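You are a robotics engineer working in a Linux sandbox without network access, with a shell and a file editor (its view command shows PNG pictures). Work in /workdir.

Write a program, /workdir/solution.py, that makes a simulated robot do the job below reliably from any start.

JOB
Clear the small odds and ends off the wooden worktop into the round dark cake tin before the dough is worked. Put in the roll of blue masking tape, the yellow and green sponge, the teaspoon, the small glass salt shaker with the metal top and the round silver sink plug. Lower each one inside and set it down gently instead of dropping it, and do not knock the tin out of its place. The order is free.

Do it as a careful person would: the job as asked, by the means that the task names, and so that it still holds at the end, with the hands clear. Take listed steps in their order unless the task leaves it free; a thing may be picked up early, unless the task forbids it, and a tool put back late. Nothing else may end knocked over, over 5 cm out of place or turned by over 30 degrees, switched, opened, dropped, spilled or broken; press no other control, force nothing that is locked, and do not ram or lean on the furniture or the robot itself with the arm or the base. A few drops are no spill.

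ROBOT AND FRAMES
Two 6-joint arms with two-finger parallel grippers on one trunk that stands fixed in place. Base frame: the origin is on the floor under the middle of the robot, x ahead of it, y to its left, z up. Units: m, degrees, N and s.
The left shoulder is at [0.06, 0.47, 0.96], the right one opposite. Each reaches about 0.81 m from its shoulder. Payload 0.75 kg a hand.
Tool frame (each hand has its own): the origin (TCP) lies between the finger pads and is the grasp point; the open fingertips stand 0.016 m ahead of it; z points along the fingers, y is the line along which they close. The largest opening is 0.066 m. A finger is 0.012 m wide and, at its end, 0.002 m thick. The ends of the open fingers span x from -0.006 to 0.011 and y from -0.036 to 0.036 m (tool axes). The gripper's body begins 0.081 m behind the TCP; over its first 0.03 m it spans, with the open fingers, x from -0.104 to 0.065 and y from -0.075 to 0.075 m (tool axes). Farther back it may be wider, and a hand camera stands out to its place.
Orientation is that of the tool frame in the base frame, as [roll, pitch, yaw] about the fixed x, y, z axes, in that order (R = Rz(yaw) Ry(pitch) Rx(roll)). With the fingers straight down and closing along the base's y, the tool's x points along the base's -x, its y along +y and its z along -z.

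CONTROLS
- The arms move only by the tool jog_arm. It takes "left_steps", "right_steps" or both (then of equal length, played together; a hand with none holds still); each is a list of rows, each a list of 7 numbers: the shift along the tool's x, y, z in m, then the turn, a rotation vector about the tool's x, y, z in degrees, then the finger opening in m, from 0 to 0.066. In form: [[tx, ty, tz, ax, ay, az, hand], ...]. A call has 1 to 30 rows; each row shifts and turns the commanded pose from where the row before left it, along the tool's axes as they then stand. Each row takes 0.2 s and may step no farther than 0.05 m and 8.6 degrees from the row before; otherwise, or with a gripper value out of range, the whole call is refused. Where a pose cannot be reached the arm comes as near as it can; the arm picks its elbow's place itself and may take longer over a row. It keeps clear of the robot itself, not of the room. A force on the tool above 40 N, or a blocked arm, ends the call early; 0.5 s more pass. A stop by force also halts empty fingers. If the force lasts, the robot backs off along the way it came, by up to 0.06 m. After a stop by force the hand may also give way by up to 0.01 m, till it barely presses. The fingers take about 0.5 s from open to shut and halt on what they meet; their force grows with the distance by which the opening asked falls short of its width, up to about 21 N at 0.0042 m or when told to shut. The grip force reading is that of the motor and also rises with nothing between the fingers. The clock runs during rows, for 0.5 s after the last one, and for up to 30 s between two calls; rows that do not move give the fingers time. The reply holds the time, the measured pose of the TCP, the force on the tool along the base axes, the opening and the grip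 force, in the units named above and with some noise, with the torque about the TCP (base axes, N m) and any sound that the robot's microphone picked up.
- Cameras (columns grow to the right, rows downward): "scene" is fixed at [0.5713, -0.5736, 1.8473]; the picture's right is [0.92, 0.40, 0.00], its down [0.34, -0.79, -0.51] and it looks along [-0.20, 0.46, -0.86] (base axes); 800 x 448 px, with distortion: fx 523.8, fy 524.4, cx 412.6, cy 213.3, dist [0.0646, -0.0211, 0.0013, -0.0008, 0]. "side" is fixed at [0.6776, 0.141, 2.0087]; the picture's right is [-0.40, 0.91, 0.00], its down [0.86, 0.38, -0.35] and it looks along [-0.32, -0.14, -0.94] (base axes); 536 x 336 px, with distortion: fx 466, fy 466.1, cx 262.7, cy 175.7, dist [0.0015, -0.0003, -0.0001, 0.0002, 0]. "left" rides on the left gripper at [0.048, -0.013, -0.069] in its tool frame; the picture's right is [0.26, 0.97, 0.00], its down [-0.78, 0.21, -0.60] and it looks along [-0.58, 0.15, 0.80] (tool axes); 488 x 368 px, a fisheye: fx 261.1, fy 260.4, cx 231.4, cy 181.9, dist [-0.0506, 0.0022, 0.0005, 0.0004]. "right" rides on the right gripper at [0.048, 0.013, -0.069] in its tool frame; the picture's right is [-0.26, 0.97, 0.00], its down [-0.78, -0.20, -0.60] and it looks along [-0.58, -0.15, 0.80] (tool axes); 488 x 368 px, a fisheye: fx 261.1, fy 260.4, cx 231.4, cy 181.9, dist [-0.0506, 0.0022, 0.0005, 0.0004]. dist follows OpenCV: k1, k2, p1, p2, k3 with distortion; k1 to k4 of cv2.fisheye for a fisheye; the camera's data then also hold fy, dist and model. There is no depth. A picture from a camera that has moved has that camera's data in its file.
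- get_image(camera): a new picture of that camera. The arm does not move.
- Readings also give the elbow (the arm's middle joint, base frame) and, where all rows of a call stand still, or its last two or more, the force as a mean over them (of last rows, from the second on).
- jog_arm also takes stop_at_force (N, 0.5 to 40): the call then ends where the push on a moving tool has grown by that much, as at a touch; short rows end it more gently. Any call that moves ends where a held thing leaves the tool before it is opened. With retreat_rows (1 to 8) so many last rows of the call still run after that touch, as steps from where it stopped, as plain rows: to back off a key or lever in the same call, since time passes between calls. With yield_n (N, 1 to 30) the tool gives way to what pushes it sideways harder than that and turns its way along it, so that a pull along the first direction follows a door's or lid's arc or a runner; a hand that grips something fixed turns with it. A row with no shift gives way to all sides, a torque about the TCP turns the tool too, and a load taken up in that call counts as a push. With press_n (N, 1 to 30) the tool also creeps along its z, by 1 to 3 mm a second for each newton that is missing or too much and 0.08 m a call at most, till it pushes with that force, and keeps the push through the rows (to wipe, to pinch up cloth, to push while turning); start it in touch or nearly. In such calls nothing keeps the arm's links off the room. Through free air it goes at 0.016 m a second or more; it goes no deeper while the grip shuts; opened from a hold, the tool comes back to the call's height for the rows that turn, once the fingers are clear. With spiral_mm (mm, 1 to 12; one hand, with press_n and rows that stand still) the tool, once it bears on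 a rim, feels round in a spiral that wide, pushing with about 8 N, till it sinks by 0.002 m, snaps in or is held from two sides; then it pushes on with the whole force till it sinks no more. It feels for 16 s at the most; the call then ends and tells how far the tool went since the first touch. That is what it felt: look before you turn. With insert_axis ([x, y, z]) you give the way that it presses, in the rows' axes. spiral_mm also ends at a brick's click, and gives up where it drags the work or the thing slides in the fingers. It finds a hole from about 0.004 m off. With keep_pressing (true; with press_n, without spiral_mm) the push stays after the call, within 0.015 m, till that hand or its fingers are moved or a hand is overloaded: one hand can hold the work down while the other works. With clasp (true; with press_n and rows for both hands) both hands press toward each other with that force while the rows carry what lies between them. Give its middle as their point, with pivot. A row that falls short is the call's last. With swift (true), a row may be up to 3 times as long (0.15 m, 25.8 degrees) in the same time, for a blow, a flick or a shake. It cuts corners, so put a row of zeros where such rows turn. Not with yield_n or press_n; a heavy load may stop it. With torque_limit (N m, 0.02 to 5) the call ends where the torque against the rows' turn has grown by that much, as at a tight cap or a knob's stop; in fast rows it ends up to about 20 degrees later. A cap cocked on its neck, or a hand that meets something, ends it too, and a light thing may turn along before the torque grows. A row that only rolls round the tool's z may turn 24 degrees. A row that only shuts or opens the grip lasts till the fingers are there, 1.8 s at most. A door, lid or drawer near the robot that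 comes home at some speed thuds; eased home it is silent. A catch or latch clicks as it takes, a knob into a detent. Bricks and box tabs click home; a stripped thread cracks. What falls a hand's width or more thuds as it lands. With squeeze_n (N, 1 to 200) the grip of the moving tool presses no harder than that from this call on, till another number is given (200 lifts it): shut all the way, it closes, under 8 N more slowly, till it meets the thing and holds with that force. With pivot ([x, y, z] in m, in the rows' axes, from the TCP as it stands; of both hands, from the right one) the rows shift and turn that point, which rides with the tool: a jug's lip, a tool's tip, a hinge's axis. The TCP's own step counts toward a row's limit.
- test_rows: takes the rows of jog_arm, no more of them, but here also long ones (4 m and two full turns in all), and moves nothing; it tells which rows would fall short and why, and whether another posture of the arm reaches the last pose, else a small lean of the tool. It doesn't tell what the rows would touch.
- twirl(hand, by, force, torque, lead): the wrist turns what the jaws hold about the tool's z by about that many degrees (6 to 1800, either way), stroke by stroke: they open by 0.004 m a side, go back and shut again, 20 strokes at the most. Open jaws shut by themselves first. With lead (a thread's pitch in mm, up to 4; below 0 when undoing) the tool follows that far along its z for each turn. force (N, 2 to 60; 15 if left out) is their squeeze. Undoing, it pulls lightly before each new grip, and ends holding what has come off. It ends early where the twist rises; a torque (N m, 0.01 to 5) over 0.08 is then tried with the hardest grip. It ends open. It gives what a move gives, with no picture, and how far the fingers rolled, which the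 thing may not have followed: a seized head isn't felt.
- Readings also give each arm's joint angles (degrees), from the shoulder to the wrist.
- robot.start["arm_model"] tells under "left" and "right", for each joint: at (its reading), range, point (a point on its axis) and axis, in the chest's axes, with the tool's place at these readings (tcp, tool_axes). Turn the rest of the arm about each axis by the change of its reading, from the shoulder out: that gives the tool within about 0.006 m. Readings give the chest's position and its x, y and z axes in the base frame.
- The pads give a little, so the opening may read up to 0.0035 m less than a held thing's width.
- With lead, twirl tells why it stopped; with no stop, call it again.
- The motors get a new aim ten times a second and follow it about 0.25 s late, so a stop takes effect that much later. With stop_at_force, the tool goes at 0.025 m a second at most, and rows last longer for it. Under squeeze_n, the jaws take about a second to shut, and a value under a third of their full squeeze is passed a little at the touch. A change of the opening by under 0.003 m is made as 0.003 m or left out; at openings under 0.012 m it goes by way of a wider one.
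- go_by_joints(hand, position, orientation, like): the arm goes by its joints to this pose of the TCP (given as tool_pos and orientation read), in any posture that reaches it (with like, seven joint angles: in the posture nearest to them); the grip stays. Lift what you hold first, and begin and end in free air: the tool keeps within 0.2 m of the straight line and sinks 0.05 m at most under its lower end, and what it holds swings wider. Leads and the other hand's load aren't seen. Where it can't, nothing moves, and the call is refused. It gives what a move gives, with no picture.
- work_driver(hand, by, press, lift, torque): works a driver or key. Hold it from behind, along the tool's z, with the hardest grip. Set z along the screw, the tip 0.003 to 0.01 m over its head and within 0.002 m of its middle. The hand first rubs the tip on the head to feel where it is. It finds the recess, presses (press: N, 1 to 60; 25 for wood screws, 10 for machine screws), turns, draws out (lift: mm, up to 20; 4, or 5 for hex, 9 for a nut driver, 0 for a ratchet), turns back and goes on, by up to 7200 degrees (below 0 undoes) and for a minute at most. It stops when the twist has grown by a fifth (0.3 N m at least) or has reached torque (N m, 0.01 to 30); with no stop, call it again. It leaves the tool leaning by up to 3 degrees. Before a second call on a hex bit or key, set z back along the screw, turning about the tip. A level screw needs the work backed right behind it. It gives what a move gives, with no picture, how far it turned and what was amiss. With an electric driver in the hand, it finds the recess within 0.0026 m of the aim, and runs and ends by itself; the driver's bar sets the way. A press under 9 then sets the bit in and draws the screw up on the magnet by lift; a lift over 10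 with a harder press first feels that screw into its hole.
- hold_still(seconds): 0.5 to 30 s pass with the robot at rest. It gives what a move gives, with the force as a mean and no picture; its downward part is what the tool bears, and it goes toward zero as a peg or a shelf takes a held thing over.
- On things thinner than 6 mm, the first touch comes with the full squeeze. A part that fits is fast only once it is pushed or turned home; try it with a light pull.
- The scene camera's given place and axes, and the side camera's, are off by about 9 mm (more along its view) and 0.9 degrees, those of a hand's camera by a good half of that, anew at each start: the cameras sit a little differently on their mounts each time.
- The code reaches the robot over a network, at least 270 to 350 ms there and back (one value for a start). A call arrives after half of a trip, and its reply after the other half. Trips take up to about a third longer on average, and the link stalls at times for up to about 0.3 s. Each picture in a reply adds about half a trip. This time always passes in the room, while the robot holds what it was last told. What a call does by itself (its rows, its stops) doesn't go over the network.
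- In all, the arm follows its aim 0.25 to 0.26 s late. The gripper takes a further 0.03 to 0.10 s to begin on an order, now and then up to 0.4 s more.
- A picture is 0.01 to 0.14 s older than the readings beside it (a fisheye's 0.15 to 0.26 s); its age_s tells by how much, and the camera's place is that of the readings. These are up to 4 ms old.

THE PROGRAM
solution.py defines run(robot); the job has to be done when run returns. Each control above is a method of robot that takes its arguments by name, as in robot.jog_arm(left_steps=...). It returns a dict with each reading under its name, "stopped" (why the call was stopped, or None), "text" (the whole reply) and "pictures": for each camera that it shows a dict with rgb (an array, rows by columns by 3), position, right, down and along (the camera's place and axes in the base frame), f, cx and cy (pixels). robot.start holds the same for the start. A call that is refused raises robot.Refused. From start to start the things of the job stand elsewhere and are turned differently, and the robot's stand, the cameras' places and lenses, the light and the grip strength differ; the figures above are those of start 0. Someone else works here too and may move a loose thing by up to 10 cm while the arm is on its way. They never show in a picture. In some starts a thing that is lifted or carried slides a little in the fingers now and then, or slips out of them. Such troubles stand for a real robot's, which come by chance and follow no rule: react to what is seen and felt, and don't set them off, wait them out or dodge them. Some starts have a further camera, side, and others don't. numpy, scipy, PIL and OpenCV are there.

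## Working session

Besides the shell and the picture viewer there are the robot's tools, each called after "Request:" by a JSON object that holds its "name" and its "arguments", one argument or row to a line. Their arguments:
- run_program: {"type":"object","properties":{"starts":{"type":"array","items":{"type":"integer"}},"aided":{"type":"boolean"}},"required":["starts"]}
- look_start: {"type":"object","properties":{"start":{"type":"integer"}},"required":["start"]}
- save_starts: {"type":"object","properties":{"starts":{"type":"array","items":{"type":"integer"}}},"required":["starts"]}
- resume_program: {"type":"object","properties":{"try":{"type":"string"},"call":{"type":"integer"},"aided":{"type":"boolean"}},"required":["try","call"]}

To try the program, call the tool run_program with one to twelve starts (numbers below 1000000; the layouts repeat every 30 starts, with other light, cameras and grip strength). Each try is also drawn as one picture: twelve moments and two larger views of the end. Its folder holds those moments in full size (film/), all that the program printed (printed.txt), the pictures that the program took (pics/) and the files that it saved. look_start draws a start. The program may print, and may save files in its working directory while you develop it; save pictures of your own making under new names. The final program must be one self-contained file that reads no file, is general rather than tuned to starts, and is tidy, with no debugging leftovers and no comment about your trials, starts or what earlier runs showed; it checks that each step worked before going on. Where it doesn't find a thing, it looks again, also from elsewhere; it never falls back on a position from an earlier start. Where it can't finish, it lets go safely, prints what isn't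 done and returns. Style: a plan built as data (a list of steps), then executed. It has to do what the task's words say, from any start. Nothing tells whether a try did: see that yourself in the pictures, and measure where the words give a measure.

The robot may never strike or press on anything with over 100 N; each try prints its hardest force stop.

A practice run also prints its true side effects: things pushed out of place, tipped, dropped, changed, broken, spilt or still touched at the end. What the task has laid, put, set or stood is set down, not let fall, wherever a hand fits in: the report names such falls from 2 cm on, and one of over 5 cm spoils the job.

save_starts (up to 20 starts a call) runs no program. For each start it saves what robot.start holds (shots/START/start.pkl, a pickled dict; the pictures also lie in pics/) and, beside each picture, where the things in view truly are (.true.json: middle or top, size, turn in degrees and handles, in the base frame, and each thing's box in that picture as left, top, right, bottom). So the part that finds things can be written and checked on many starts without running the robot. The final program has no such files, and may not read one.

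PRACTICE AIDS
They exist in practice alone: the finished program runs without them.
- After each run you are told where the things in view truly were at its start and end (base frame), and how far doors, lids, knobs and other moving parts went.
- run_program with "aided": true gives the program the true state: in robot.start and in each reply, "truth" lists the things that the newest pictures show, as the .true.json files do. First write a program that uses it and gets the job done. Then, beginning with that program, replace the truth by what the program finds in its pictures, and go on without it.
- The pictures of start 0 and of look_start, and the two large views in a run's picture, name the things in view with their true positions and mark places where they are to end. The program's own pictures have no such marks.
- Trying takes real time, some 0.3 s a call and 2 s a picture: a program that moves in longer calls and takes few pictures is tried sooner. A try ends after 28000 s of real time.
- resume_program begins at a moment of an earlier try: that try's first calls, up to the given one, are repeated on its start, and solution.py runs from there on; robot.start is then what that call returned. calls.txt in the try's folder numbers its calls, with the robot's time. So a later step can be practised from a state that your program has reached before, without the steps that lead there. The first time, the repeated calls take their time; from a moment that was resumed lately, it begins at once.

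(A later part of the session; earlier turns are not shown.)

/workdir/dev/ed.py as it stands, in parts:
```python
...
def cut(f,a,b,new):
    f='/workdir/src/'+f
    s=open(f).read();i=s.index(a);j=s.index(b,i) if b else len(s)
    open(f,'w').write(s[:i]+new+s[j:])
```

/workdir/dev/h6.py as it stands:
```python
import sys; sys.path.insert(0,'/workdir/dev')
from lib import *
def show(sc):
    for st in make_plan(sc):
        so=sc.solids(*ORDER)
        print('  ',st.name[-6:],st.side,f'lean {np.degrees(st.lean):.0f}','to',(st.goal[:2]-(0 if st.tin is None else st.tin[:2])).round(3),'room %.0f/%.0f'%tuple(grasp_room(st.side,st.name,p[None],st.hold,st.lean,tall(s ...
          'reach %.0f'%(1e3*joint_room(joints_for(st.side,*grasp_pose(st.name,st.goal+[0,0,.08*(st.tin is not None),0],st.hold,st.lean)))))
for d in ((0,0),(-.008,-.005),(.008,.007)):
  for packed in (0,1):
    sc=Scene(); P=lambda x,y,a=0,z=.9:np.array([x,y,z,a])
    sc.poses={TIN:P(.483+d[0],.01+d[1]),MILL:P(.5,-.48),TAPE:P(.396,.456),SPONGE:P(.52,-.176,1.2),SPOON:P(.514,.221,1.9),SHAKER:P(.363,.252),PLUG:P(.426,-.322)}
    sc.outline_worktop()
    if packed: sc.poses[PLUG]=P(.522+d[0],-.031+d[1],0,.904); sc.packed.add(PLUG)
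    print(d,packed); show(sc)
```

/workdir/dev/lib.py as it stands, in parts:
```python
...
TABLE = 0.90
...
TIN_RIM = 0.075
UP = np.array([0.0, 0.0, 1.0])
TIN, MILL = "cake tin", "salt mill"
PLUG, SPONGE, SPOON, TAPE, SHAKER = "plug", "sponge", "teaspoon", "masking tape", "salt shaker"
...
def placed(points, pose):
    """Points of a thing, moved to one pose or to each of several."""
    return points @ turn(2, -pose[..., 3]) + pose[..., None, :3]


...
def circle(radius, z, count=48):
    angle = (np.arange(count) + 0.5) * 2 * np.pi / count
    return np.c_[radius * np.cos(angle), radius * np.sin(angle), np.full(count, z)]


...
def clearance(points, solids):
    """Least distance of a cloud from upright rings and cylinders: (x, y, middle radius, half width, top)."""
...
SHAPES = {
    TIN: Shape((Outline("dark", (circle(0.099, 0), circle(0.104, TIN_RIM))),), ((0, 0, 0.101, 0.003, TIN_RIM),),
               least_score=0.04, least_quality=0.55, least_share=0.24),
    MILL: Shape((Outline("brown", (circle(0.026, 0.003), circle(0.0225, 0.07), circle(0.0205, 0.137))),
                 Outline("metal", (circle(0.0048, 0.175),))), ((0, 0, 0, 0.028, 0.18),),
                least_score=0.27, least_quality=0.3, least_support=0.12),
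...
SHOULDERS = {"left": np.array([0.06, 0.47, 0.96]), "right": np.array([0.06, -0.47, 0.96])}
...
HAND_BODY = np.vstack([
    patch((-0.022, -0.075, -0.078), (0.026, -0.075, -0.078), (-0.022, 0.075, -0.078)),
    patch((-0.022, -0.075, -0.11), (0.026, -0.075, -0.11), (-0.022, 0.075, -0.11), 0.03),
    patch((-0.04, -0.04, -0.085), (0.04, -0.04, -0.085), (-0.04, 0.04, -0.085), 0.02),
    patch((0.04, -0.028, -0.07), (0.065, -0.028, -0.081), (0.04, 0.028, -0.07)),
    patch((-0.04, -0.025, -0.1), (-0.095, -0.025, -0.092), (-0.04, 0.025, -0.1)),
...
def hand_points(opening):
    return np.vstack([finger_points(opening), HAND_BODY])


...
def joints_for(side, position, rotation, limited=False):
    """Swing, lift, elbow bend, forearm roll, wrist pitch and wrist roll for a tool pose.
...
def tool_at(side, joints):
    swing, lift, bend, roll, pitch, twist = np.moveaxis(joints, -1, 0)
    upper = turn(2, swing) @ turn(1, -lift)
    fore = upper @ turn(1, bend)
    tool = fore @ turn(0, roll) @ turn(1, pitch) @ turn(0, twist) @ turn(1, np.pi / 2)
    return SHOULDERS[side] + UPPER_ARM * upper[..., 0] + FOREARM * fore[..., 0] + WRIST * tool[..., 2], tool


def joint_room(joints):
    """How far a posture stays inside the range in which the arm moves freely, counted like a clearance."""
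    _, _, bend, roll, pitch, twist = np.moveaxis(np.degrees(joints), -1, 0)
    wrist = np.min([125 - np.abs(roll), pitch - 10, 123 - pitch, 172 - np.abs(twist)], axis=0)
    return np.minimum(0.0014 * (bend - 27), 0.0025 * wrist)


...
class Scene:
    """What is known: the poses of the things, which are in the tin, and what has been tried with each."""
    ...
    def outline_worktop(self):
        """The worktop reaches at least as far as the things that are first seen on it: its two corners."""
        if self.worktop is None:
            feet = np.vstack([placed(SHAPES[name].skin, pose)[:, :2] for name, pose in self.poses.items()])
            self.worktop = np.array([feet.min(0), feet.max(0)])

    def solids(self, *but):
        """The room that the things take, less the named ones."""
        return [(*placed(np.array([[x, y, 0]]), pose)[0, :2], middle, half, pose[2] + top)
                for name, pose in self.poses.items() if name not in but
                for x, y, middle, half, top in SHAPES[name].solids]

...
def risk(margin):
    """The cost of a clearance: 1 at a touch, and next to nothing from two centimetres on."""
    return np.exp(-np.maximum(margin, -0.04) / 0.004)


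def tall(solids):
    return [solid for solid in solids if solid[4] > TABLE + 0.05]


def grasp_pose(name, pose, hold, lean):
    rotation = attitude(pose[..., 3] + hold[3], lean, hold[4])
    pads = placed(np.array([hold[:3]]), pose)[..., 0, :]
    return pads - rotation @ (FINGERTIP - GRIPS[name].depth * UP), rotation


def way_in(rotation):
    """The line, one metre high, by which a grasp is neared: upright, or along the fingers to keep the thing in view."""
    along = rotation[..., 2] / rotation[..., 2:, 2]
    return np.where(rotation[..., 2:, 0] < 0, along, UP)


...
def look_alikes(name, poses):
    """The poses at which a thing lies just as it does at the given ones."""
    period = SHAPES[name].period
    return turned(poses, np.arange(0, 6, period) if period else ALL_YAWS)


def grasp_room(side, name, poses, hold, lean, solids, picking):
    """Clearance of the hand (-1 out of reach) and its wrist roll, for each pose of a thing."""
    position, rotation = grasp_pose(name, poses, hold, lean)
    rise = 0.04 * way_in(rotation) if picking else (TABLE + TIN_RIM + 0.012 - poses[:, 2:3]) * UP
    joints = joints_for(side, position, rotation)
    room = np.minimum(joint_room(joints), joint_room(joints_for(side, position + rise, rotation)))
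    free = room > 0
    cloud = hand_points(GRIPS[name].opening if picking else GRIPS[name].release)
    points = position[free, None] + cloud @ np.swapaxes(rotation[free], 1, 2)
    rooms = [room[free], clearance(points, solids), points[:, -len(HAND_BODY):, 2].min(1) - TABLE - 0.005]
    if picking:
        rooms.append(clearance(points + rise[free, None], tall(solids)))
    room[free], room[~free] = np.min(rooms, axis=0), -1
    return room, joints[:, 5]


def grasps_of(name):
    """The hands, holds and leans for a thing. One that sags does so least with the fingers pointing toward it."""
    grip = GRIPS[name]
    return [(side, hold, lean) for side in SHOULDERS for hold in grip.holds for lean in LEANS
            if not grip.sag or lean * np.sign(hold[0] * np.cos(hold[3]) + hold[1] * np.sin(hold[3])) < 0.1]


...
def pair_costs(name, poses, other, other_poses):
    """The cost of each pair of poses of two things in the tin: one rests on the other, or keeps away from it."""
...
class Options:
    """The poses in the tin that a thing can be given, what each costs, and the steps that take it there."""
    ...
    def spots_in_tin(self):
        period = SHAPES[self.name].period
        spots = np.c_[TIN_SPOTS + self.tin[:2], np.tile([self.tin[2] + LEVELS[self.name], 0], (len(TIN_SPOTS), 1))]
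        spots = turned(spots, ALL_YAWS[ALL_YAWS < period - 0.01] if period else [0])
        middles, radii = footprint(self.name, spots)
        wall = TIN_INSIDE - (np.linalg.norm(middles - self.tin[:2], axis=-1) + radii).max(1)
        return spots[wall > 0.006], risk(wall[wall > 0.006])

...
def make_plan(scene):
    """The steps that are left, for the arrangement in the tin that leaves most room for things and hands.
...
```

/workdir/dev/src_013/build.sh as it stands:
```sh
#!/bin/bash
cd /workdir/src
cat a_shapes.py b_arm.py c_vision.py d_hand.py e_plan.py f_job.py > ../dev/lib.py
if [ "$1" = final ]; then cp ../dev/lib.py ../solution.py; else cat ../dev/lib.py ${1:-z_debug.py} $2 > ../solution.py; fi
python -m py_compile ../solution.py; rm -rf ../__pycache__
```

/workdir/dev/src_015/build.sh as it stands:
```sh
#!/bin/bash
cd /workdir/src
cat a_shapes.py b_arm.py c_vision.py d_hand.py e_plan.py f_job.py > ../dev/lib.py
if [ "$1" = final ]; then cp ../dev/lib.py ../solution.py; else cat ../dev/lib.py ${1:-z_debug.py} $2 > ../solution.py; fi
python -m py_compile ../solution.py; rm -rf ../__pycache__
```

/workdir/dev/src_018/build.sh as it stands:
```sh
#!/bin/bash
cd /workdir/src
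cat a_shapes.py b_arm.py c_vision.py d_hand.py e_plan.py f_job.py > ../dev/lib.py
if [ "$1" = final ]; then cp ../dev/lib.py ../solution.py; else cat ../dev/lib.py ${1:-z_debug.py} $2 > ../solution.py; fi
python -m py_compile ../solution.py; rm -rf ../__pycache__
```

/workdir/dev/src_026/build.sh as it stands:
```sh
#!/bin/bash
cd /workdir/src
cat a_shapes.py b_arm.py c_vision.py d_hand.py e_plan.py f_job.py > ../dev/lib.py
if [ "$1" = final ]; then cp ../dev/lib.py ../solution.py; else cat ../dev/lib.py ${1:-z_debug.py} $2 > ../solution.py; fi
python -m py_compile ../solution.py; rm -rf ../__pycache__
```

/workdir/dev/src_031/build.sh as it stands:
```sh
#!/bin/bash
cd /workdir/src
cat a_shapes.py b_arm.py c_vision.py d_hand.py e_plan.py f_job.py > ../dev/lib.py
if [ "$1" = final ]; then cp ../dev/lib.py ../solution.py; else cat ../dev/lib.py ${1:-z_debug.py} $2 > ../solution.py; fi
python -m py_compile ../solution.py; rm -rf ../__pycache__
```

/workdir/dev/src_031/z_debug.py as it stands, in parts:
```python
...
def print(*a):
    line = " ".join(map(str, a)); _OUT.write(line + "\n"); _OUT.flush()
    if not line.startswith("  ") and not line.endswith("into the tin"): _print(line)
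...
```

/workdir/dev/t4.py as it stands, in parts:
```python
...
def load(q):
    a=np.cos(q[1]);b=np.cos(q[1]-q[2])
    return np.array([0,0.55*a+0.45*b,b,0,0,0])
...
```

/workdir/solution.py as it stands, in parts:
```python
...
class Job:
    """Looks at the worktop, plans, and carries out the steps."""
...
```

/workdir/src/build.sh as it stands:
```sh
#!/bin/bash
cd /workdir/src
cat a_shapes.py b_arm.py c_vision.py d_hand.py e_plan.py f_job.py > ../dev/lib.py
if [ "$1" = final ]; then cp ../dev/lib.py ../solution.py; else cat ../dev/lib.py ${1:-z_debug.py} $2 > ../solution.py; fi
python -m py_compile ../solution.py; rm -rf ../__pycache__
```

```bash
cd /workdir/src; cat ../dev/ed.py; cat > ../dev/h7.py <<'EOF'
import sys; sys.path.insert(0,'/workdir/dev')
from lib import *
P=lambda x,y,a=0,z=.9:np.array([x,y,z,a])
sc=Scene(); sc.poses={TIN:P(.491,.017),MILL:P(.5,-.48),SPONGE:P(.52,-.176,1.2)}
so=tall(sc.solids(SPONGE))
o=Options.__new__(Options); o.name=SPONGE; o.tin=sc.poses[TIN]
spots,wc=o.spots_in_tin(); poses=look_alikes(SPONGE,spots); wc=np.repeat(wc,2)
plug=P(.53,-.024,0,.904)
pc=pair_costs(SPONGE,poses,PLUG,plug[None])[:,0]
out=[]
for side,hold,lean in grasps_of(SPONGE):
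    position,rotation=grasp_pose(SPONGE,poses,hold,lean)
    rise=(TABLE+TIN_RIM+.012-poses[:,2:3])*UP
    low=joint_room(joints_for(side,position,rotation)); top=joint_room(joints_for(side,position+rise,rotation))
    short=np.linalg.norm(tool_at(side,joints_for(side,position+rise,rotation,True))[0]-position-rise,axis=1)
    ok=(low>0)&(pc<.5)
    if not ok.any(): continue
    pts=position[ok,None]+hand_points(.062)@np.swapaxes(rotation[ok],1,2)
    fing=clearance(pts[:,:-len(HAND_BODY)],so); body=clearance(pts[:,-len(HAND_BODY):],so)
    for i,f,b in zip(np.where(ok)[0],fing,body):
        out.append((side,np.degrees(lean),*(poses[i,:2]-o.tin[:2])*1e3,np.degrees(poses[i,3]),f*1e3,b*1e3,low[i]*1e3,top[i]*1e3,short[i]*1e3,wc[i],pc[i]))
for lim in (3,8,12,16,22):
    c=[r for r in out if r[9]<lim]
    c.sort(key=lambda r:risk(min(r[5],r[6],r[7])/1e3)+r[10]+r[11])
    print('short <',lim)
    for r in c[:4]: print('   %s lean %.0f at %.0f %.0f yaw %.0f fingers %.1f body %.1f low %.1f top %.1f short %.1f wall %.2f pair %.2f'%r)
EOF
python ../dev/h7.py
```

```text
def sub(f,*pairs):
    f='/workdir/src/'+f
    s=open(f).read()
    for a,b in pairs:
        assert s.count(a)==1,(f,a,s.count(a))
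        s=s.replace(a,b)
    open(f,'w').write(s)
def cut(f,a,b,new):
    f='/workdir/src/'+f
    s=open(f).read();i=s.index(a);j=s.index(b,i) if b else len(s)
    open(f,'w').write(s[:i]+new+s[j:])
short < 3
   right lean -30 at -10 30 yaw 195 fingers 0.1 body 6.3 low 14.4 top 9.4 short 0.0 wall 0.00 pair 0.02
   right lean -30 at 0 40 yaw 180 fingers 0.1 body 6.3 low 6.0 top 2.2 short 1.4 wall 0.02 pair 0.02
   right lean -30 at -10 40 yaw 195 fingers -0.1 body 6.3 low 11.6 top 7.0 short 0.0 wall 0.03 pair 0.00
   right lean -35 at -10 30 yaw 225 fingers 0.1 body -0.2 low 23.8 top 2.8 short 2.8 wall 0.02 pair 0.01
short < 8
   right lean -30 at 20 30 yaw 195 fingers 9.8 body 6.6 low 20.2 top 0.2 short 5.1 wall 0.11 pair 0.11
   right lean -30 at -10 30 yaw 300 fingers 3.3 body 6.3 low 22.9 top -0.1 short 5.4 wall 0.03 pair 0.26
   left lean -15 at 0 20 yaw 210 fingers 1.1 body 23.7 low 23.5 top -2.7 short 7.6 wall 0.00 pair 0.16
   left lean -15 at -20 0 yaw 60 fingers 1.1 body 23.7 low 25.1 top -0.2 short 5.5 wall 0.00 pair 0.21
short < 12
   right lean -30 at 10 30 yaw 210 fingers 6.5 body 6.3 low 19.9 top -4.8 short 9.3 wall 0.04 pair 0.08
   right lean -30 at 20 30 yaw 195 fingers 9.8 body 6.6 low 20.2 top 0.2 short 5.1 wall 0.11 pair 0.11
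   right lean -30 at -10 30 yaw 300 fingers 3.3 body 6.3 low 22.9 top -0.1 short 5.4 wall 0.03 pair 0.26
   right lean -30 at 0 40 yaw 210 fingers 1.3 body 6.3 low 20.0 top -4.8 short 9.2 wall 0.16 pair 0.00
short < 16
   right lean -30 at 10 30 yaw 210 fingers 6.5 body 6.3 low 19.9 top -4.8 short 9.3 wall 0.04 pair 0.08
   right lean -30 at 20 30 yaw 195 fingers 9.8 body 6.6 low 20.2 top 0.2 short 5.1 wall 0.11 pair 0.11
   right lean -30 at 20 30 yaw 210 fingers 12.9 body 7.0 low 14.4 top -15.1 short 16.0 wall 0.12 pair 0.28
   right lean -30 at -10 30 yaw 300 fingers 3.3 body 6.3 low 22.9 top -0.1 short 5.4 wall 0.03 pair 0.26
short < 22
   right lean -30 at 10 30 yaw 210 fingers 6.5 body 6.3 low 19.9 top -4.8 short 9.3 wall 0.04 pair 0.08
   right lean -30 at 20 30 yaw 195 fingers 9.8 body 6.6 low 20.2 top 0.2 short 5.1 wall 0.11 pair 0.11
   right lean -25 at -10 30 yaw 300 fingers 6.6 body 13.3 low 10.8 top -29.3 short 21.2 wall 0.03 pair 0.26
   right lean -25 at 10 30 yaw 195 fingers 3.3 body 13.3 low 13.6 top -15.9 short 16.4 wall 0.02 pair 0.08
```

```bash
cd /workdir/src; cp ../dev/lib.py ../dev/lib031.py; cat > /tmp/e.py <<'EOF'
from ed import *
cut('e_plan.py','def grasp_room(','    free = room > 0','''def reach_aslant(side, name, poses, position, rotation, solids):
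    """The joints' room if a thing comes down into the tin from a little nearer the shoulder, where it can."""
    nearer = (SHOULDERS[side] - position) * [1, 1, 0]
    nearer *= 0.018 / np.linalg.norm(nearer, axis=1, keepdims=True)
    passes = clearance(placed(SHAPES[name].skin, poses) + nearer[:, None], solids) > 0.01
    return np.where(passes, joint_room(joints_for(side, position + nearer, rotation)), -1)


def grasp_room(side, name, poses, hold, lean, solids, picking):
    """Clearance of the hand (-1 out of reach) and its wrist roll, for each pose of a thing.

    Over the tin's rim the arm may fall a little short, but the room so gained counts for less.
    """
    position, rotation = grasp_pose(name, poses, hold, lean)
    rise = 0.04 * way_in(rotation) if picking else (TABLE + TIN_RIM + 0.012 - poses[:, 2:3]) * UP
    joints = joints_for(side, position, rotation)
    reach = joint_room(joints_for(side, position + rise, rotation))
    if not picking:
        tight = (reach < 0.008) & (joint_room(joints) > 0)
        aslant = reach_aslant(side, name, poses[tight], (position + rise)[tight], rotation[tight], solids)
        reach[tight] = np.maximum(reach[tight], aslant / 3)
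    room = np.minimum(joint_room(joints), reach)
''')
EOF
PYTHONPATH=../dev python /tmp/e.py; ./build.sh final; cp ../dev/final_031.py ../solution.py; cd ..; time python dev/h6.py
```

```text
(0, 0) 0
   plug right lean -10 to [ 0.376 -0.108] room 45/33 reach 35
   plug left lean 45 to [ 0.04 -0.04] room 22/17 reach 18
   sponge right lean -30 to [0.01 0.03] room 24/6 reach 7
   aspoon left lean -30 to [0.01 0.03] room 44/23 reach 15
   shaker left lean 45 to [-0.03 -0.05] room 57/12 reach 19
   g tape left lean -35 to [0.01 0.03] room 28/24 reach 21
(0, 0) 1
   sponge right lean -30 to [0.01 0.03] room 24/6 reach 7
   aspoon left lean -30 to [0.01 0.03] room 44/23 reach 15
   shaker left lean 45 to [-0.03 -0.05] room 57/12 reach 19
   g tape left lean -35 to [0.01 0.03] room 28/24 reach 21
(-0.008, -0.005) 0
   plug right lean -15 to [-0.03 -0.04] room 55/4 reach 9
   sponge right lean -30 to [0.03 0.02] room 24/6 reach 9
   aspoon left lean -35 to [0.02 0.02] room 32/18 reach 10
   shaker left lean -20 to [-0.06  0.03] room 53/11 reach 18
   g tape left lean -35 to [0.03 0.01] room 38/26 reach 22
(-0.008, -0.005) 1
   sponge right lean -30 to [0.01 0.03] room 24/6 reach 15
   aspoon left lean -30 to [0.01 0.03] room 44/23 reach 16
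   shaker left lean 50 to [-0.03 -0.05] room 56/13 reach 14
   g tape left lean -35 to [0.01 0.03] room 28/24 reach 21
(0.008, 0.007) 0
   plug right lean -10 to [ 0.376 -0.108] room 48/42 reach 56
   plug left lean 45 to [ 0.02 -0.05] room 30/12 reach 19
   sponge right lean -30 to [0.02 0.03] room 24/5 reach 1
   aspoon left lean -30 to [0.02 0.03] room 44/17 reach 7
   shaker left lean -40 to [-0.05 -0.03] room 63/10 reach 15
   g tape left lean -30 to [0.02 0.02] room 49/21 reach 17
(0.008, 0.007) 1
   sponge right lean -30 to [0.01 0.03] room 24/4 reach -3
   aspoon left lean -30 to [0.01 0.03] room 44/23 reach 14
   shaker left lean 45 to [-0.03 -0.05] room 57/12 reach 18
   g tape left lean -35 to [0.01 0.03] room 28/24 reach 21
real	0m36.521s
user	0m36.248s
sys	0m0.428s
```

```bash
cd /workdir; cat > dev/h8.py <<'EOF'
import sys,glob,json,importlib,numpy as np
sys.path.insert(0,'/workdir/dev')
M=importlib.import_module(sys.argv[1])
for s in range(30):
    T={}
    for f in glob.glob(f'shots/{s}/pics/*.true.json'):
        for t in json.load(open(f))['things']: T[t['name']]=t
    sc=M.Scene()
    for n in (M.TIN,M.MILL,*M.ORDER):
        if n not in T: continue
        t=T[n]; c=np.array(t['centre'])
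        if n==M.SPONGE:
            k=np.array(t['corners']);d=k[1]-k[0];d2=k[2]-k[1];d=d if np.hypot(*d[:2])>np.hypot(*d2[:2]) else d2;yaw=np.arctan2(d[1],d[0])
        else: yaw=np.radians(t['yaw'])
        p=np.r_[c[:2],.9,yaw]
        if n==M.SPOON: p[:2]+=.012*np.array([np.cos(yaw),np.sin(yaw)])
        sc.poses[n]=p
    sc.outline_worktop()
    P=M.make_plan(sc); o=[]; tin=sc.poses[M.TIN].copy()
    for st in P:
        if st.tin is None: o.append(st.name[-4:]+'>'); continue
        rs=[]
        for d in [np.zeros(3),*M.circle(0.01,0,8)]:
            d=np.r_[d,0]; sc.poses[M.TIN]=tin+d
            rs.append(M.grasp_room(st.side,st.name,M.look_alikes(st.name,st.goal+d),st.hold,st.lean,M.tall(sc.solids(*M.ORDER)),False)[0].max()*1e3)
        sc.poses[M.TIN]=tin
        o.append(f"{st.name[-4:]} {st.side[0]}{np.degrees(st.lean):.0f} {rs[0]:.0f}/{max(min(rs),-9):.0f}")
    print(s,tin[:2].round(2),' | '.join(o),flush=True)
EOF
(python dev/h8.py lib031 > /tmp/a.txt &  python dev/h8.py lib > /tmp/b.txt; wait); cat /tmp/a.txt; echo; diff /tmp/a.txt /tmp/b.txt | grep '^>'
```

```text
0 [0.48 0.01] plug> | plug l45 17/9 | onge r-30 6/-9 | poon> | poon l-30 23/17 | aker l45 12/11 | tape l-35 24/24
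1 [ 0.4  -0.02] plug r25 20/17 | onge r-10 13/9 | poon l-30 22/15 | aker l50 17/13 | tape l-30 22/22
2 [ 0.32 -0.08] plug r-15 29/29 | onge r0 19/19 | poon l-30 19/11 | aker l-20 16/12 | tape l-30 23/16
3 [ 0.41 -0.09] plug r-15 20/15 | onge r5 18/18 | poon l-40 12/7 | aker l-30 10/6 | tape l-40 14/7
4 [ 0.44 -0.01] plug r-20 9/3 | onge r20 10/7 | poon l-30 19/12 | aker l50 12/9 | tape l-25 25/20
5 [0.4  0.01] plug r30 15/9 | onge r-15 9/1 | poon l25 20/13 | aker l-35 14/12 | tape l-20 27/21
6 [ 0.4  -0.05] plug r20 22/18 | onge r-5 15/8 | poon l-35 18/18 | aker r35 18/15 | tape l-30 25/19
7 [0.38 0.01] plug r25 15/7 | onge r-15 10/2 | poon l15 20/13 | aker l-35 18/16 | tape l-15 24/19
8 [ 0.35 -0.11] plug r-15 29/29 | onge r-5 20/20 | poon l-35 18/12 | aker r35 18/18 | tape l-35 19/13
9 [0.4  0.01] plug r30 15/13 | onge r-15 10/5 | poon l25 19/12 | aker l-35 14/12 | tape l-20 27/20
10 [ 0.43 -0.09] plug r-15 18/11 | onge r5 14/7 | poon> | poon l-40 14/8 | aker> | aker r-30 19/16 | tape l-40 16/8
11 [ 0.37 -0.08] plug r-15 29/23 | onge r0 19/19 | poon l30 17/10 | aker l-30 13/13 | tape l-35 20/15
12 [ 0.38 -0.08] plug r-15 28/23 | onge r0 19/19 | poon l-40 14/5 | aker l-30 13/13 | tape l-35 20/14
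13 [ 0.38 -0.05] plug r20 22/16 | onge r5 19/12 | poon l-30 21/14 | aker l-20 14/12 | tape l-35 22/19
14 [ 0.46 -0.11] plug r25 26/23 | onge r-5 16/9 | poon> | poon l-40 6/-9 | aker r40 18/17 | tape l-40 10/5
15 [ 0.38 -0.04] plug r20 23/20 | onge r0 15/13 | poon l25 20/13 | aker l50 17/15 | tape l-20 16/9
16 [ 0.35 -0.03] plug r-15 20/18 | onge r5 15/8 | poon l20 27/24 | aker r35 18/18 | tape l-20 32/26
17 [ 0.34 -0.05] plug r-15 29/23 | onge r0 15/15 | poon l-20 23/16 | aker l45 17/15 | tape l-25 19/19
18 [ 0.39 -0.14] plug r-15 29/29 | onge r0 15/15 | poon r-40 14/14 | aker> | aker r20 20/19 | tape l-40 12/3
19 [ 0.38 -0.06] plug r-15 20/20 | onge r5 15/13 | poon l-30 21/14 | aker r-35 18/18 | tape l-30 26/21
20 [ 0.41 -0.14] plug r-15 29/28 | onge r5 20/20 | poon r25 25/25 | aker r40 18/18 | tape l-40 10/0
21 [ 0.42 -0.04] plug r25 20/17 | onge r-10 13/9 | poon l-25 17/10 | aker l50 13/13 | tape l-25 19/15
22 [ 0.38 -0.13] plug r-15 29/29 | onge r-5 17/17 | poon l-40 11/2 | aker r-20 16/14 | tape l-40 13/10
23 [ 0.43 -0.04] plug r25 19/12 | onge r-10 11/2 | poon l-30 22/15 | aker l50 11/10 | tape l-35 17/17
24 [ 0.41 -0.04] plug r25 20/20 | onge r-10 13/13 | poon l-30 20/13 | aker l50 13/10 | tape l-25 19/11
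25 [ 0.4  -0.01] plug r-20 12/9 | onge r15 14/7 | poon l-25 19/12 | aker l45 13/12 | tape l-20 28/23
26 [ 0.38 -0.14] plug r-15 29/29 | onge r0 19/19 | poon> | poon r15 30/30 | aker r50 21/21 | tape l-40 11/2
27 [0.48 0.01] plug> | plug l45 17/9 | onge r-30 6/-9 | poon l-30 23/17 | aker l45 12/11 | tape l-35 24/24
28 [0.38 0.05] plug r35 9/2 | onge r-20 7/-9 | poon l-10 37/34 | aker l-30 19/14 | tape l-10 34/28
29 [0.37 0.06] plug r-25 6/-1 | onge r-20 7/-9 | poon l5 32/27 | aker l-25 16/12 | tape l-10 34/34

> 0 [0.48 0.01] plug> | plug l45 17/9 | onge r-30 6/4 | poon> | poon l-30 23/17 | aker l45 12/11 | tape l-35 24/24
> 5 [0.4  0.01] plug r30 15/9 | onge r-15 9/5 | poon l25 20/13 | aker l-35 14/12 | tape l-20 27/21
> 7 [0.38 0.01] plug r25 15/7 | onge r-15 10/6 | poon l15 20/13 | aker l-35 18/16 | tape l-15 24/19
> 9 [0.4  0.01] plug r30 15/13 | onge r-15 10/6 | poon l25 19/12 | aker l-35 14/12 | tape l-20 27/20
> 12 [ 0.38 -0.08] plug r-15 28/23 | onge r0 19/19 | poon l-40 14/7 | aker l-30 13/13 | tape l-35 20/14
> 23 [ 0.43 -0.04] plug r25 19/12 | onge r-10 11/6 | poon l-30 22/15 | aker l50 11/10 | tape l-35 17/17
> 27 [0.48 0.01] plug> | plug l45 17/9 | onge r-30 6/4 | poon l-30 23/17 | aker l45 12/11 | tape l-35 24/24
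> 28 [0.38 0.05] plug r35 9/6 | onge r-20 7/4 | poon l-10 37/34 | aker l-30 19/14 | tape l-10 34/28
> 29 [0.37 0.06] plug r-25 7/5 | onge r-20 6/3 | poon l-10 30/24 | aker l-30 19/19 | tape l-10 34/34
```

```bash
cd /workdir; cat src/x3.py; head -5 runs/031_start147/calls.txt; grep -n "get_image" runs/031_start147/calls.txt | awk '{print $1,$2,$3,$4,$5,$6}' | sed -n 1,110p | tr '\n' ';' | cut -c1-5000
```

```text
_init = Job.__init__
def _preset(j, r):
    _init(j, r)
    j.poses.update({n: np.array(p) for n, p in {'plug': [0.4279, -0.0591, 0.9016, 3.4034], 'cake tin': [0.3779, -0.0691, 0.8976, -0.0], 'teaspoon': [0.3479, -0.0991, 0.9326, 5.236], 'sponge': [0.3582, -0.105, 0.9031, 2.0954]}.items()})
    j.packed |= {PLUG, SPOON, SPONGE}
Job.__init__ = _preset
1 1.7 s jog_arm
2 2.0 s get_image
3 4.8 s jog_arm
4 5.1 s get_image
5 7.8 s jog_arm
2:2 2.0 s get_image  ;4:4 5.1 s get_image  ;6:6 8.2 s get_image  ;8:8 11.2 s get_image  ;10:10 13.7 s get_image  ;12:12 16.7 s get_image  ;14:14 19.8 s get_image  ;16:16 23.0 s get_image  ;17:17 23.6 s get_image  ;18:18 24.1 s get_image  ;20:20 58.3 s get_image  ;23:23 66.1 s get_image  ;27:27 108.4 s get_image  ;29:29 111.3 s get_image  ;31:31 121.0 s get_image  ;33:33 129.9 s get_image  ;35:35 132.5 s get_image  ;37:37 134.3 s get_image  ;49:49 157.8 s get_image  ;51:51 160.9 s get_image  ;53:53 163.9 s get_image  ;55:55 166.9 s get_image  ;57:57 171.7 s get_image  ;59:59 174.8 s get_image  ;61:61 177.8 s get_image  ;63:63 180.8 s get_image  ;64:64 181.3 s get_image  ;65:65 181.8 s get_image  ;68:68 220.3 s get_image  ;70:70 222.9 s get_image  ;82:82 246.8 s get_image  ;84:84 250.1 s get_image  ;86:86 253.3 s get_image  ;88:88 257.1 s get_image  ;90:90 262.7 s get_image  ;92:92 266.1 s get_image  ;94:94 269.2 s get_image  ;96:96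 273.0 s get_image  ;97:97 273.5 s get_image  ;98:98 274.0 s get_image  ;101:101 311.9 s get_image  ;103:103 315.3 s get_image  ;110:110 331.0 s get_image  ;112:112 334.2 s get_image  ;114:114 336.9 s get_image  ;116:116 340.5 s get_image  ;133:133 380.5 s get_image  ;135:135 383.5 s get_image  ;137:137 386.5 s get_image  ;139:139 389.4 s get_image  ;141:141 394.4 s get_image  ;143:143 397.4 s get_image  ;145:145 400.4 s get_image  ;147:147 403.6 s get_image  ;148:148 404.1 s get_image  ;149:149 404.6 s get_image  ;151:151 442.0 s get_image  ;153:153 444.8 s get_image  ;155:155 446.6 s get_image  ;173:173 492.4 s get_image  ;175:175 495.6 s get_image  ;182:182 509.6 s get_image  ;184:184 513.0 s get_image  ;186:186 516.2 s get_image  ;188:188 518.2 s get_image  ;203:203 561.8 s get_image  ;205:205 564.8 s get_image  ;225:225 611.8 s get_image  ;227:227 615.0 s get_image  ;229:229 617.9 s get_image  ;231:231 620.9 s get_image  ;233:233 625.7 s get_image  ;235:235 628.9 s get_image  ;237:237 631.9 s get_image  ;239:239 634.9 s get_image  ;240:240 635.4 s get_image  ;241:241 635.9 s get_image  ;245:245 678.4 s get_image  ;247:247 681.2 s get_image  ;268:268 729.6 s get_image  ;270:270 732.8 s get_image  ;272:272 736.0 s get_image  ;274:274 739.7 s get_image  ;276:276 745.3 s get_image  ;278:278 748.7 s get_image  ;280:280 751.9 s get_image  ;282:282 755.6 s get_image  ;283:283 756.1 s get_image  ;284:284 756.7 s get_image  ;288:288 798.4 s get_image  ;290:290 801.1 s get_image  ;310:310 847.7 s get_image  ;312:312 850.7 s get_image  ;314:314 853.7 s get_image  ;316:316 856.9 s get_image  ;318:318 861.9 s get_image  ;320:320 864.8 s get_image  ;322:322 867.8 s get_image  ;324:324 870.8 s get_image  ;325:325 871.3 s get_image  ;326:326 871.8 s get_image  ;329:329 912.0 s get_image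  ;331:331 914.7 s get_image  ;348:348 960.5 s get_image  ;350:350 963.4 s get_image  ;371:371 1011.0 s get_image  ;373:373 1014.2 s get_image  ;375:375 1017.2 s get_image  ;377:377 1020.1 s get_image  ;379:379 1024.9 s get_image  ;
```

```bash
cd /workdir; sed -n 186,204p runs/031_start147/calls.txt; cat > src/x3.py <<'EOF'

_init = Job.__init__
def _preset(j, r):
    _init(j, r)
    j.poses.update({PLUG: np.array([0.53, -0.024, 0.904, 0]), TIN: np.array([0.491, 0.017, 0.9, 0])})
    j.packed |= {PLUG}
Job.__init__ = _preset
EOF
src/build.sh z_debug.py x3.py; tail -3 solution.py
```

```text
186 516.2 s get_image
187 517.9 s jog_arm
188 518.2 s get_image
189 520.9 s jog_arm
190 523.3 s jog_arm
191 524.8 s jog_arm
192 526.0 s jog_arm
193 527.3 s jog_arm
194 528.5 s jog_arm
195 529.8 s jog_arm
196 532.1 s jog_arm
197 535.5 s jog_arm
198 537.0 s jog_arm
199 539.7 s jog_arm
200 551.7 s jog_arm
201 558.6 s jog_arm
202 561.5 s jog_arm
203 561.8 s get_image
204 564.4 s jog_arm
    j.poses.update({PLUG: np.array([0.53, -0.024, 0.904, 0]), TIN: np.array([0.491, 0.017, 0.9, 0])})
    j.packed |= {PLUG}
Job.__init__ = _preset
```

Request:
{"name": "resume_program", "arguments": {
  "try": "031_start147",
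  "call": 199,
  "aided": true
}}

```text
start 147: the program ran to its end; ended at 1048 s after 180 calls; force stops 0; side effects: none; picture: runs/032_start147/film.png
truly, at the start (base frame, m): masking tape middle [0.396, 0.456, 0.912], turned 102.0 degrees; cake tin middle [0.483, 0.01, 0.937], turned -90.0 degrees; sponge middle [0.52, -0.176, 0.916]; teaspoon middle [0.514, 0.221, 0.907], turned 109.0 degrees; salt shaker middle [0.363, 0.252, 0.944], turned 131.0 degrees; plug middle [0.426, -0.322, 0.913], turned 108.0 degrees
truly, at the end (base frame, m): masking tape middle [0.492, 0.032, 0.943], turned 74.0 degrees; cake tin middle [0.491, 0.017, 0.937], turned -88.0 degrees; sponge middle [0.51, 0.055, 0.92]; teaspoon middle [0.523, 0.056, 0.94], turned 145.0 degrees; salt shaker middle [0.461, -0.036, 0.948], turned 116.0 degrees; plug middle [0.531, -0.024, 0.917], turned 156.0 degrees; salt mill middle [0.5, -0.48, 0.99], turned -90.0 degrees; kitchen scale tare button middle [0.359, 0.805, 0.919], slid to -0.0 (shut 0.0, open 0.002)
truly, parts that move: kitchen scale tare button slides from 0 (shut) to 2 (open) mm: -0 at the start, -0 to -0 on the way, -0 at the end; right pantry cupboard door turns from 0 (shut) to 108 (open) degrees: 0 at the start, 0 to 0 on the way, 0 at the end; top tool unit drawer slides from 0 (shut) to 475 (open) mm: 0 at the start, 0 to 0 on the way, 0 at the end; left pantry cupboard door turns from 0 (shut) to 108 (open) degrees: 0 at the start, 0 to 0 on the way, 0 at the end; second tool unit drawer slides from 0 (shut) to 475 (open) mm: 0 at the start, 0 to 0 on the way, 0 at the end
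   !! 796s stopped in row 5 (left hand): the held thing left the tool; the commanded pose is now the  []
Setback: the load has left the left hand
All five things have been set down in the tin.
cpu 194 robot 1047.1
```

```bash
cd /workdir; cp dev/final_031.py solution.py; grep -v '^      \[' runs/032_start147/full.txt | cut -c1-170
```

```text
   survey ke tin [-7  8] z0.0 | - | g tape [-2  4] z0.0 | sponge [-10  13] z0.0 | plug [-7  8] z4.0 | shaker [-3  5] z0.0 | - | aspoon [-1  7] z0.0 
   survey ke tin [-3  9] z0.0 | t mill [8 8] z0.0 | g tape [-2  4] z0.0 | sponge [-6 14] z0.0 | plug [-3  9] z4.0 | shaker [-1  6] z0.0 | - | aspoon [0 7] z0.0 
   sight True shaker [3 4] z-4.6 [-0.2 -0.3  0. ] q0.67
   refine True shaker [3 3] z-4.8 [-1.  -0.3  0.1] q0.55
   survey ke tin [-1  5] z0.0 | t mill [8 8] z0.0 | g tape [-1 -1] z0.0 | sponge [-6 14] z0.0 | plug [-1  5] z4.0 | shaker [1 1] z0.0 | - | aspoon [2 3] z0.0 
   step lean -30 hold [0.033, 0.019, 0.02, 0.785, 0.0] room 34/4 from [0.514, -0.162, 0.9, 2.621] to [0.51, 0.052, 0.904, 3.403]
sponge: right hand, into the tin
   sight True sponge [-6  1] z-0.5 [-0.5 -0.3  0. ] q1.00
   nb ke tin [-1  5] z0.0
   refine True sponge [-3 -4] z2.1 [-4.1 -1.7 -0. ] q1.00
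   nb ke tin [-1  5] z0.0
   held off [ -2.  -0. -28.] tilt None w 28.2
   sight True ke tin [-1 -4] z6.4 [-3.8 -1.6  0. ] q0.41
   held off [ -3.  -1. -29.] tilt None w 28.2
   sight True ke tin [ 0 -3] z6.9 [-3.8 -1.6  0. ] q0.47
  lowered -4.2 False xy [-1.  0.]
   measure sponge [ 0 -4] z15.7 q0.98 true [0.511, 0.054, 0.92]
   placed ke tin [ 0 -3] z6.9 t0 | plug [-1 -3] z10.9 t0 | sponge [ 0 -4] z15.7 tNone
   step lean -30 hold [-0.012, 0.0, 0.01, 0.0, 0.0] room 40/15 from [0.512, 0.235, 0.9, 1.894] to [0.511, 0.044, 0.942, 2.094]
teaspoon: left hand, into the tin
   sight True aspoon [0 1] z-0.5 [-1.1 -0.4  0.1] q0.86
   nb ke tin [-4  1] z-0.4 | shaker [1 1] z0.0
   refine True aspoon [-1  0] z-0.9 [-1.5 -0.2  0.1] q0.85
   nb ke tin [-4  0] z-0.3 | shaker [1 1] z0.0
Setback: the load has left the left hand
   survey ke tin [ 1 -2] z0.0 | t mill [34 -1] z0.0 | g tape [-1 -2] z0.0 | sponge [ 2 -2] z8.9 | plug [ 0 -2] z4.0 | shaker [3 0] z0.0 | - | aspoon [2 2] z0.0 
   step lean 30 hold [-0.012, 0.0, 0.01, 3.142, 0.0] room 40/17 from [0.516, 0.227, 0.9, 1.913] to [0.502, 0.045, 0.935, 2.356]
teaspoon: left hand, into the tin
   sight True aspoon [ 0 -1] z-1.1 [-1.7 -0.4  0.1] q0.82
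   nb ke tin [-4 -2] z-1.9 | shaker [3 0] z0.0
   refine True aspoon [ 1 -1] z-0.9 [-1.7 -0.6  0.1] q0.80
   nb ke tin [-4 -2] z-1.4 | shaker [3 0] z0.0
   held off [-2. -1.  4.] tilt 1 w 5.1
   sight True ke tin [4 0] z-4.2 [-1.8 -0.3  0.1] q0.38
   held off [-2. -1.  4.] tilt 1 w 5.1
   sight True ke tin [4 1] z-4.3 [-1.6 -0.3  0.1] q0.31
  lowered +0.4 True xy [1. 0.]
   placed ke tin [4 1] z-4.3 t0 | plug [3 1] z-0.3 t0 | sponge [4 1] z4.6 tNone | aspoon [-2  3] z30.7 t13
   step lean 45 hold [0.0, 0.0, 0.069, 0.0, 0.0] room 58/12 from [0.366, 0.252, 0.9, 5.236] to [0.465, -0.032, 0.9, 4.974]
salt shaker: left hand, into the tin
   sight True shaker [-1 -2] z-0.1 [-1.3 -0.5  0.2] q0.71
   nb shaker [-1 -2] z-0.1
   refine True shaker [-1  0] z0.3 [-0.9 -0.6  0.4] q0.57
   nb ke tin [-21  13] z-1.8 | shaker [-1  0] z0.3
   held off [-2.  1. -5.] tilt 1 w 32.3
   sight False ke tin [-21  13] z-1.8 [-0.9 -0.6  0.4] q0.17
   held off [-1.  2. -7.] tilt 1 w 32.3
   sight True ke tin [ 2 -1] z-2.6 [-1.1 -0.7  0.4] q0.31
   held off [-2.  1. -7.] tilt 1 w 32.3
   sight False ke tin [ 2 -1] z-2.6 [-1.1 -0.7  0.4] q0.17
  lowered +12.8 True xy [ 0. -1.]
   placed ke tin [ 2 -1] z-2.6 t0 | plug [ 1 -1] z1.4 t0 | sponge [ 3 -1] z6.3 tNone | aspoon [-3  1] z32.4 t13 | shaker [1 1] z1.4 t0
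   step lean -25 hold [0.0, 0.047, 0.016, 0.0, 0.0] room 61/18 from [0.395, 0.454, 0.9, 2.618] to [0.503, 0.046, 0.938, 2.094]
masking tape: left hand, into the tin
   sight True g tape [ 1 -1] z-4.9 [-0.9 -0.8  0.4] q1.00
   nb 
   refine True g tape [-1 -2] z-5.5 [-1.3  0.1  0.4] q1.00
   nb 
   held off [-5.  2.  7.] tilt 3 w 16.3
   sight True ke tin [2 1] z-3.9 [-1.4  0.1  0.4] q0.25
   held off [-5.  1.  7.] tilt 3 w 16.3
   sight False ke tin [2 1] z-3.9 [-1.4  0.1  0.4] q0.22
  lowered -3.8 False xy [0. 1.]
   placed ke tin [2 1] z-3.9 t0 | plug [1 1] z0.1 t0 | sponge [3 0] z4.9 tNone | aspoon [-12 -16] z31.1 t8 | shaker [2 4] z0.1 t0 | g tape [11 16] z37.1 t25
   survey ke tin [-2  0] z0.0 | t mill [19 -1] z0.0 | g tape [ 7 15] z41.0 | sponge [ 0 -1] z8.9 | plug [-3  0] z4.0 | shaker [-2  3] z4.0 | - | aspoon [-15 -18] z35.0 
All five things have been set down in the tin.
cpu 194 robot 1047.1
```

View /workdir/runs/032_start147/film.png

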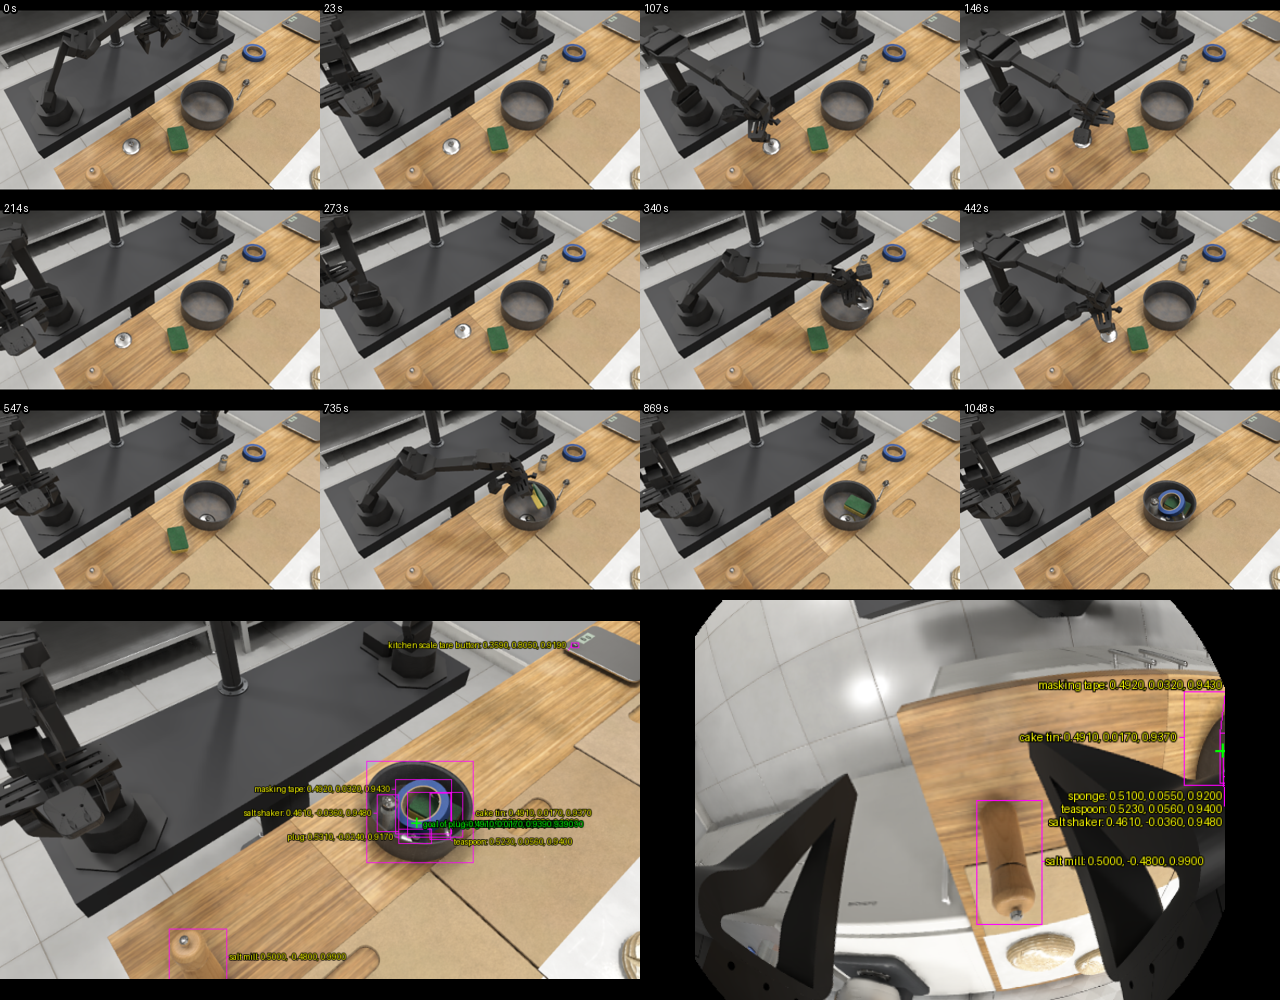

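```bash
cd /workdir; src/build.sh
```

```text
(no output)
```

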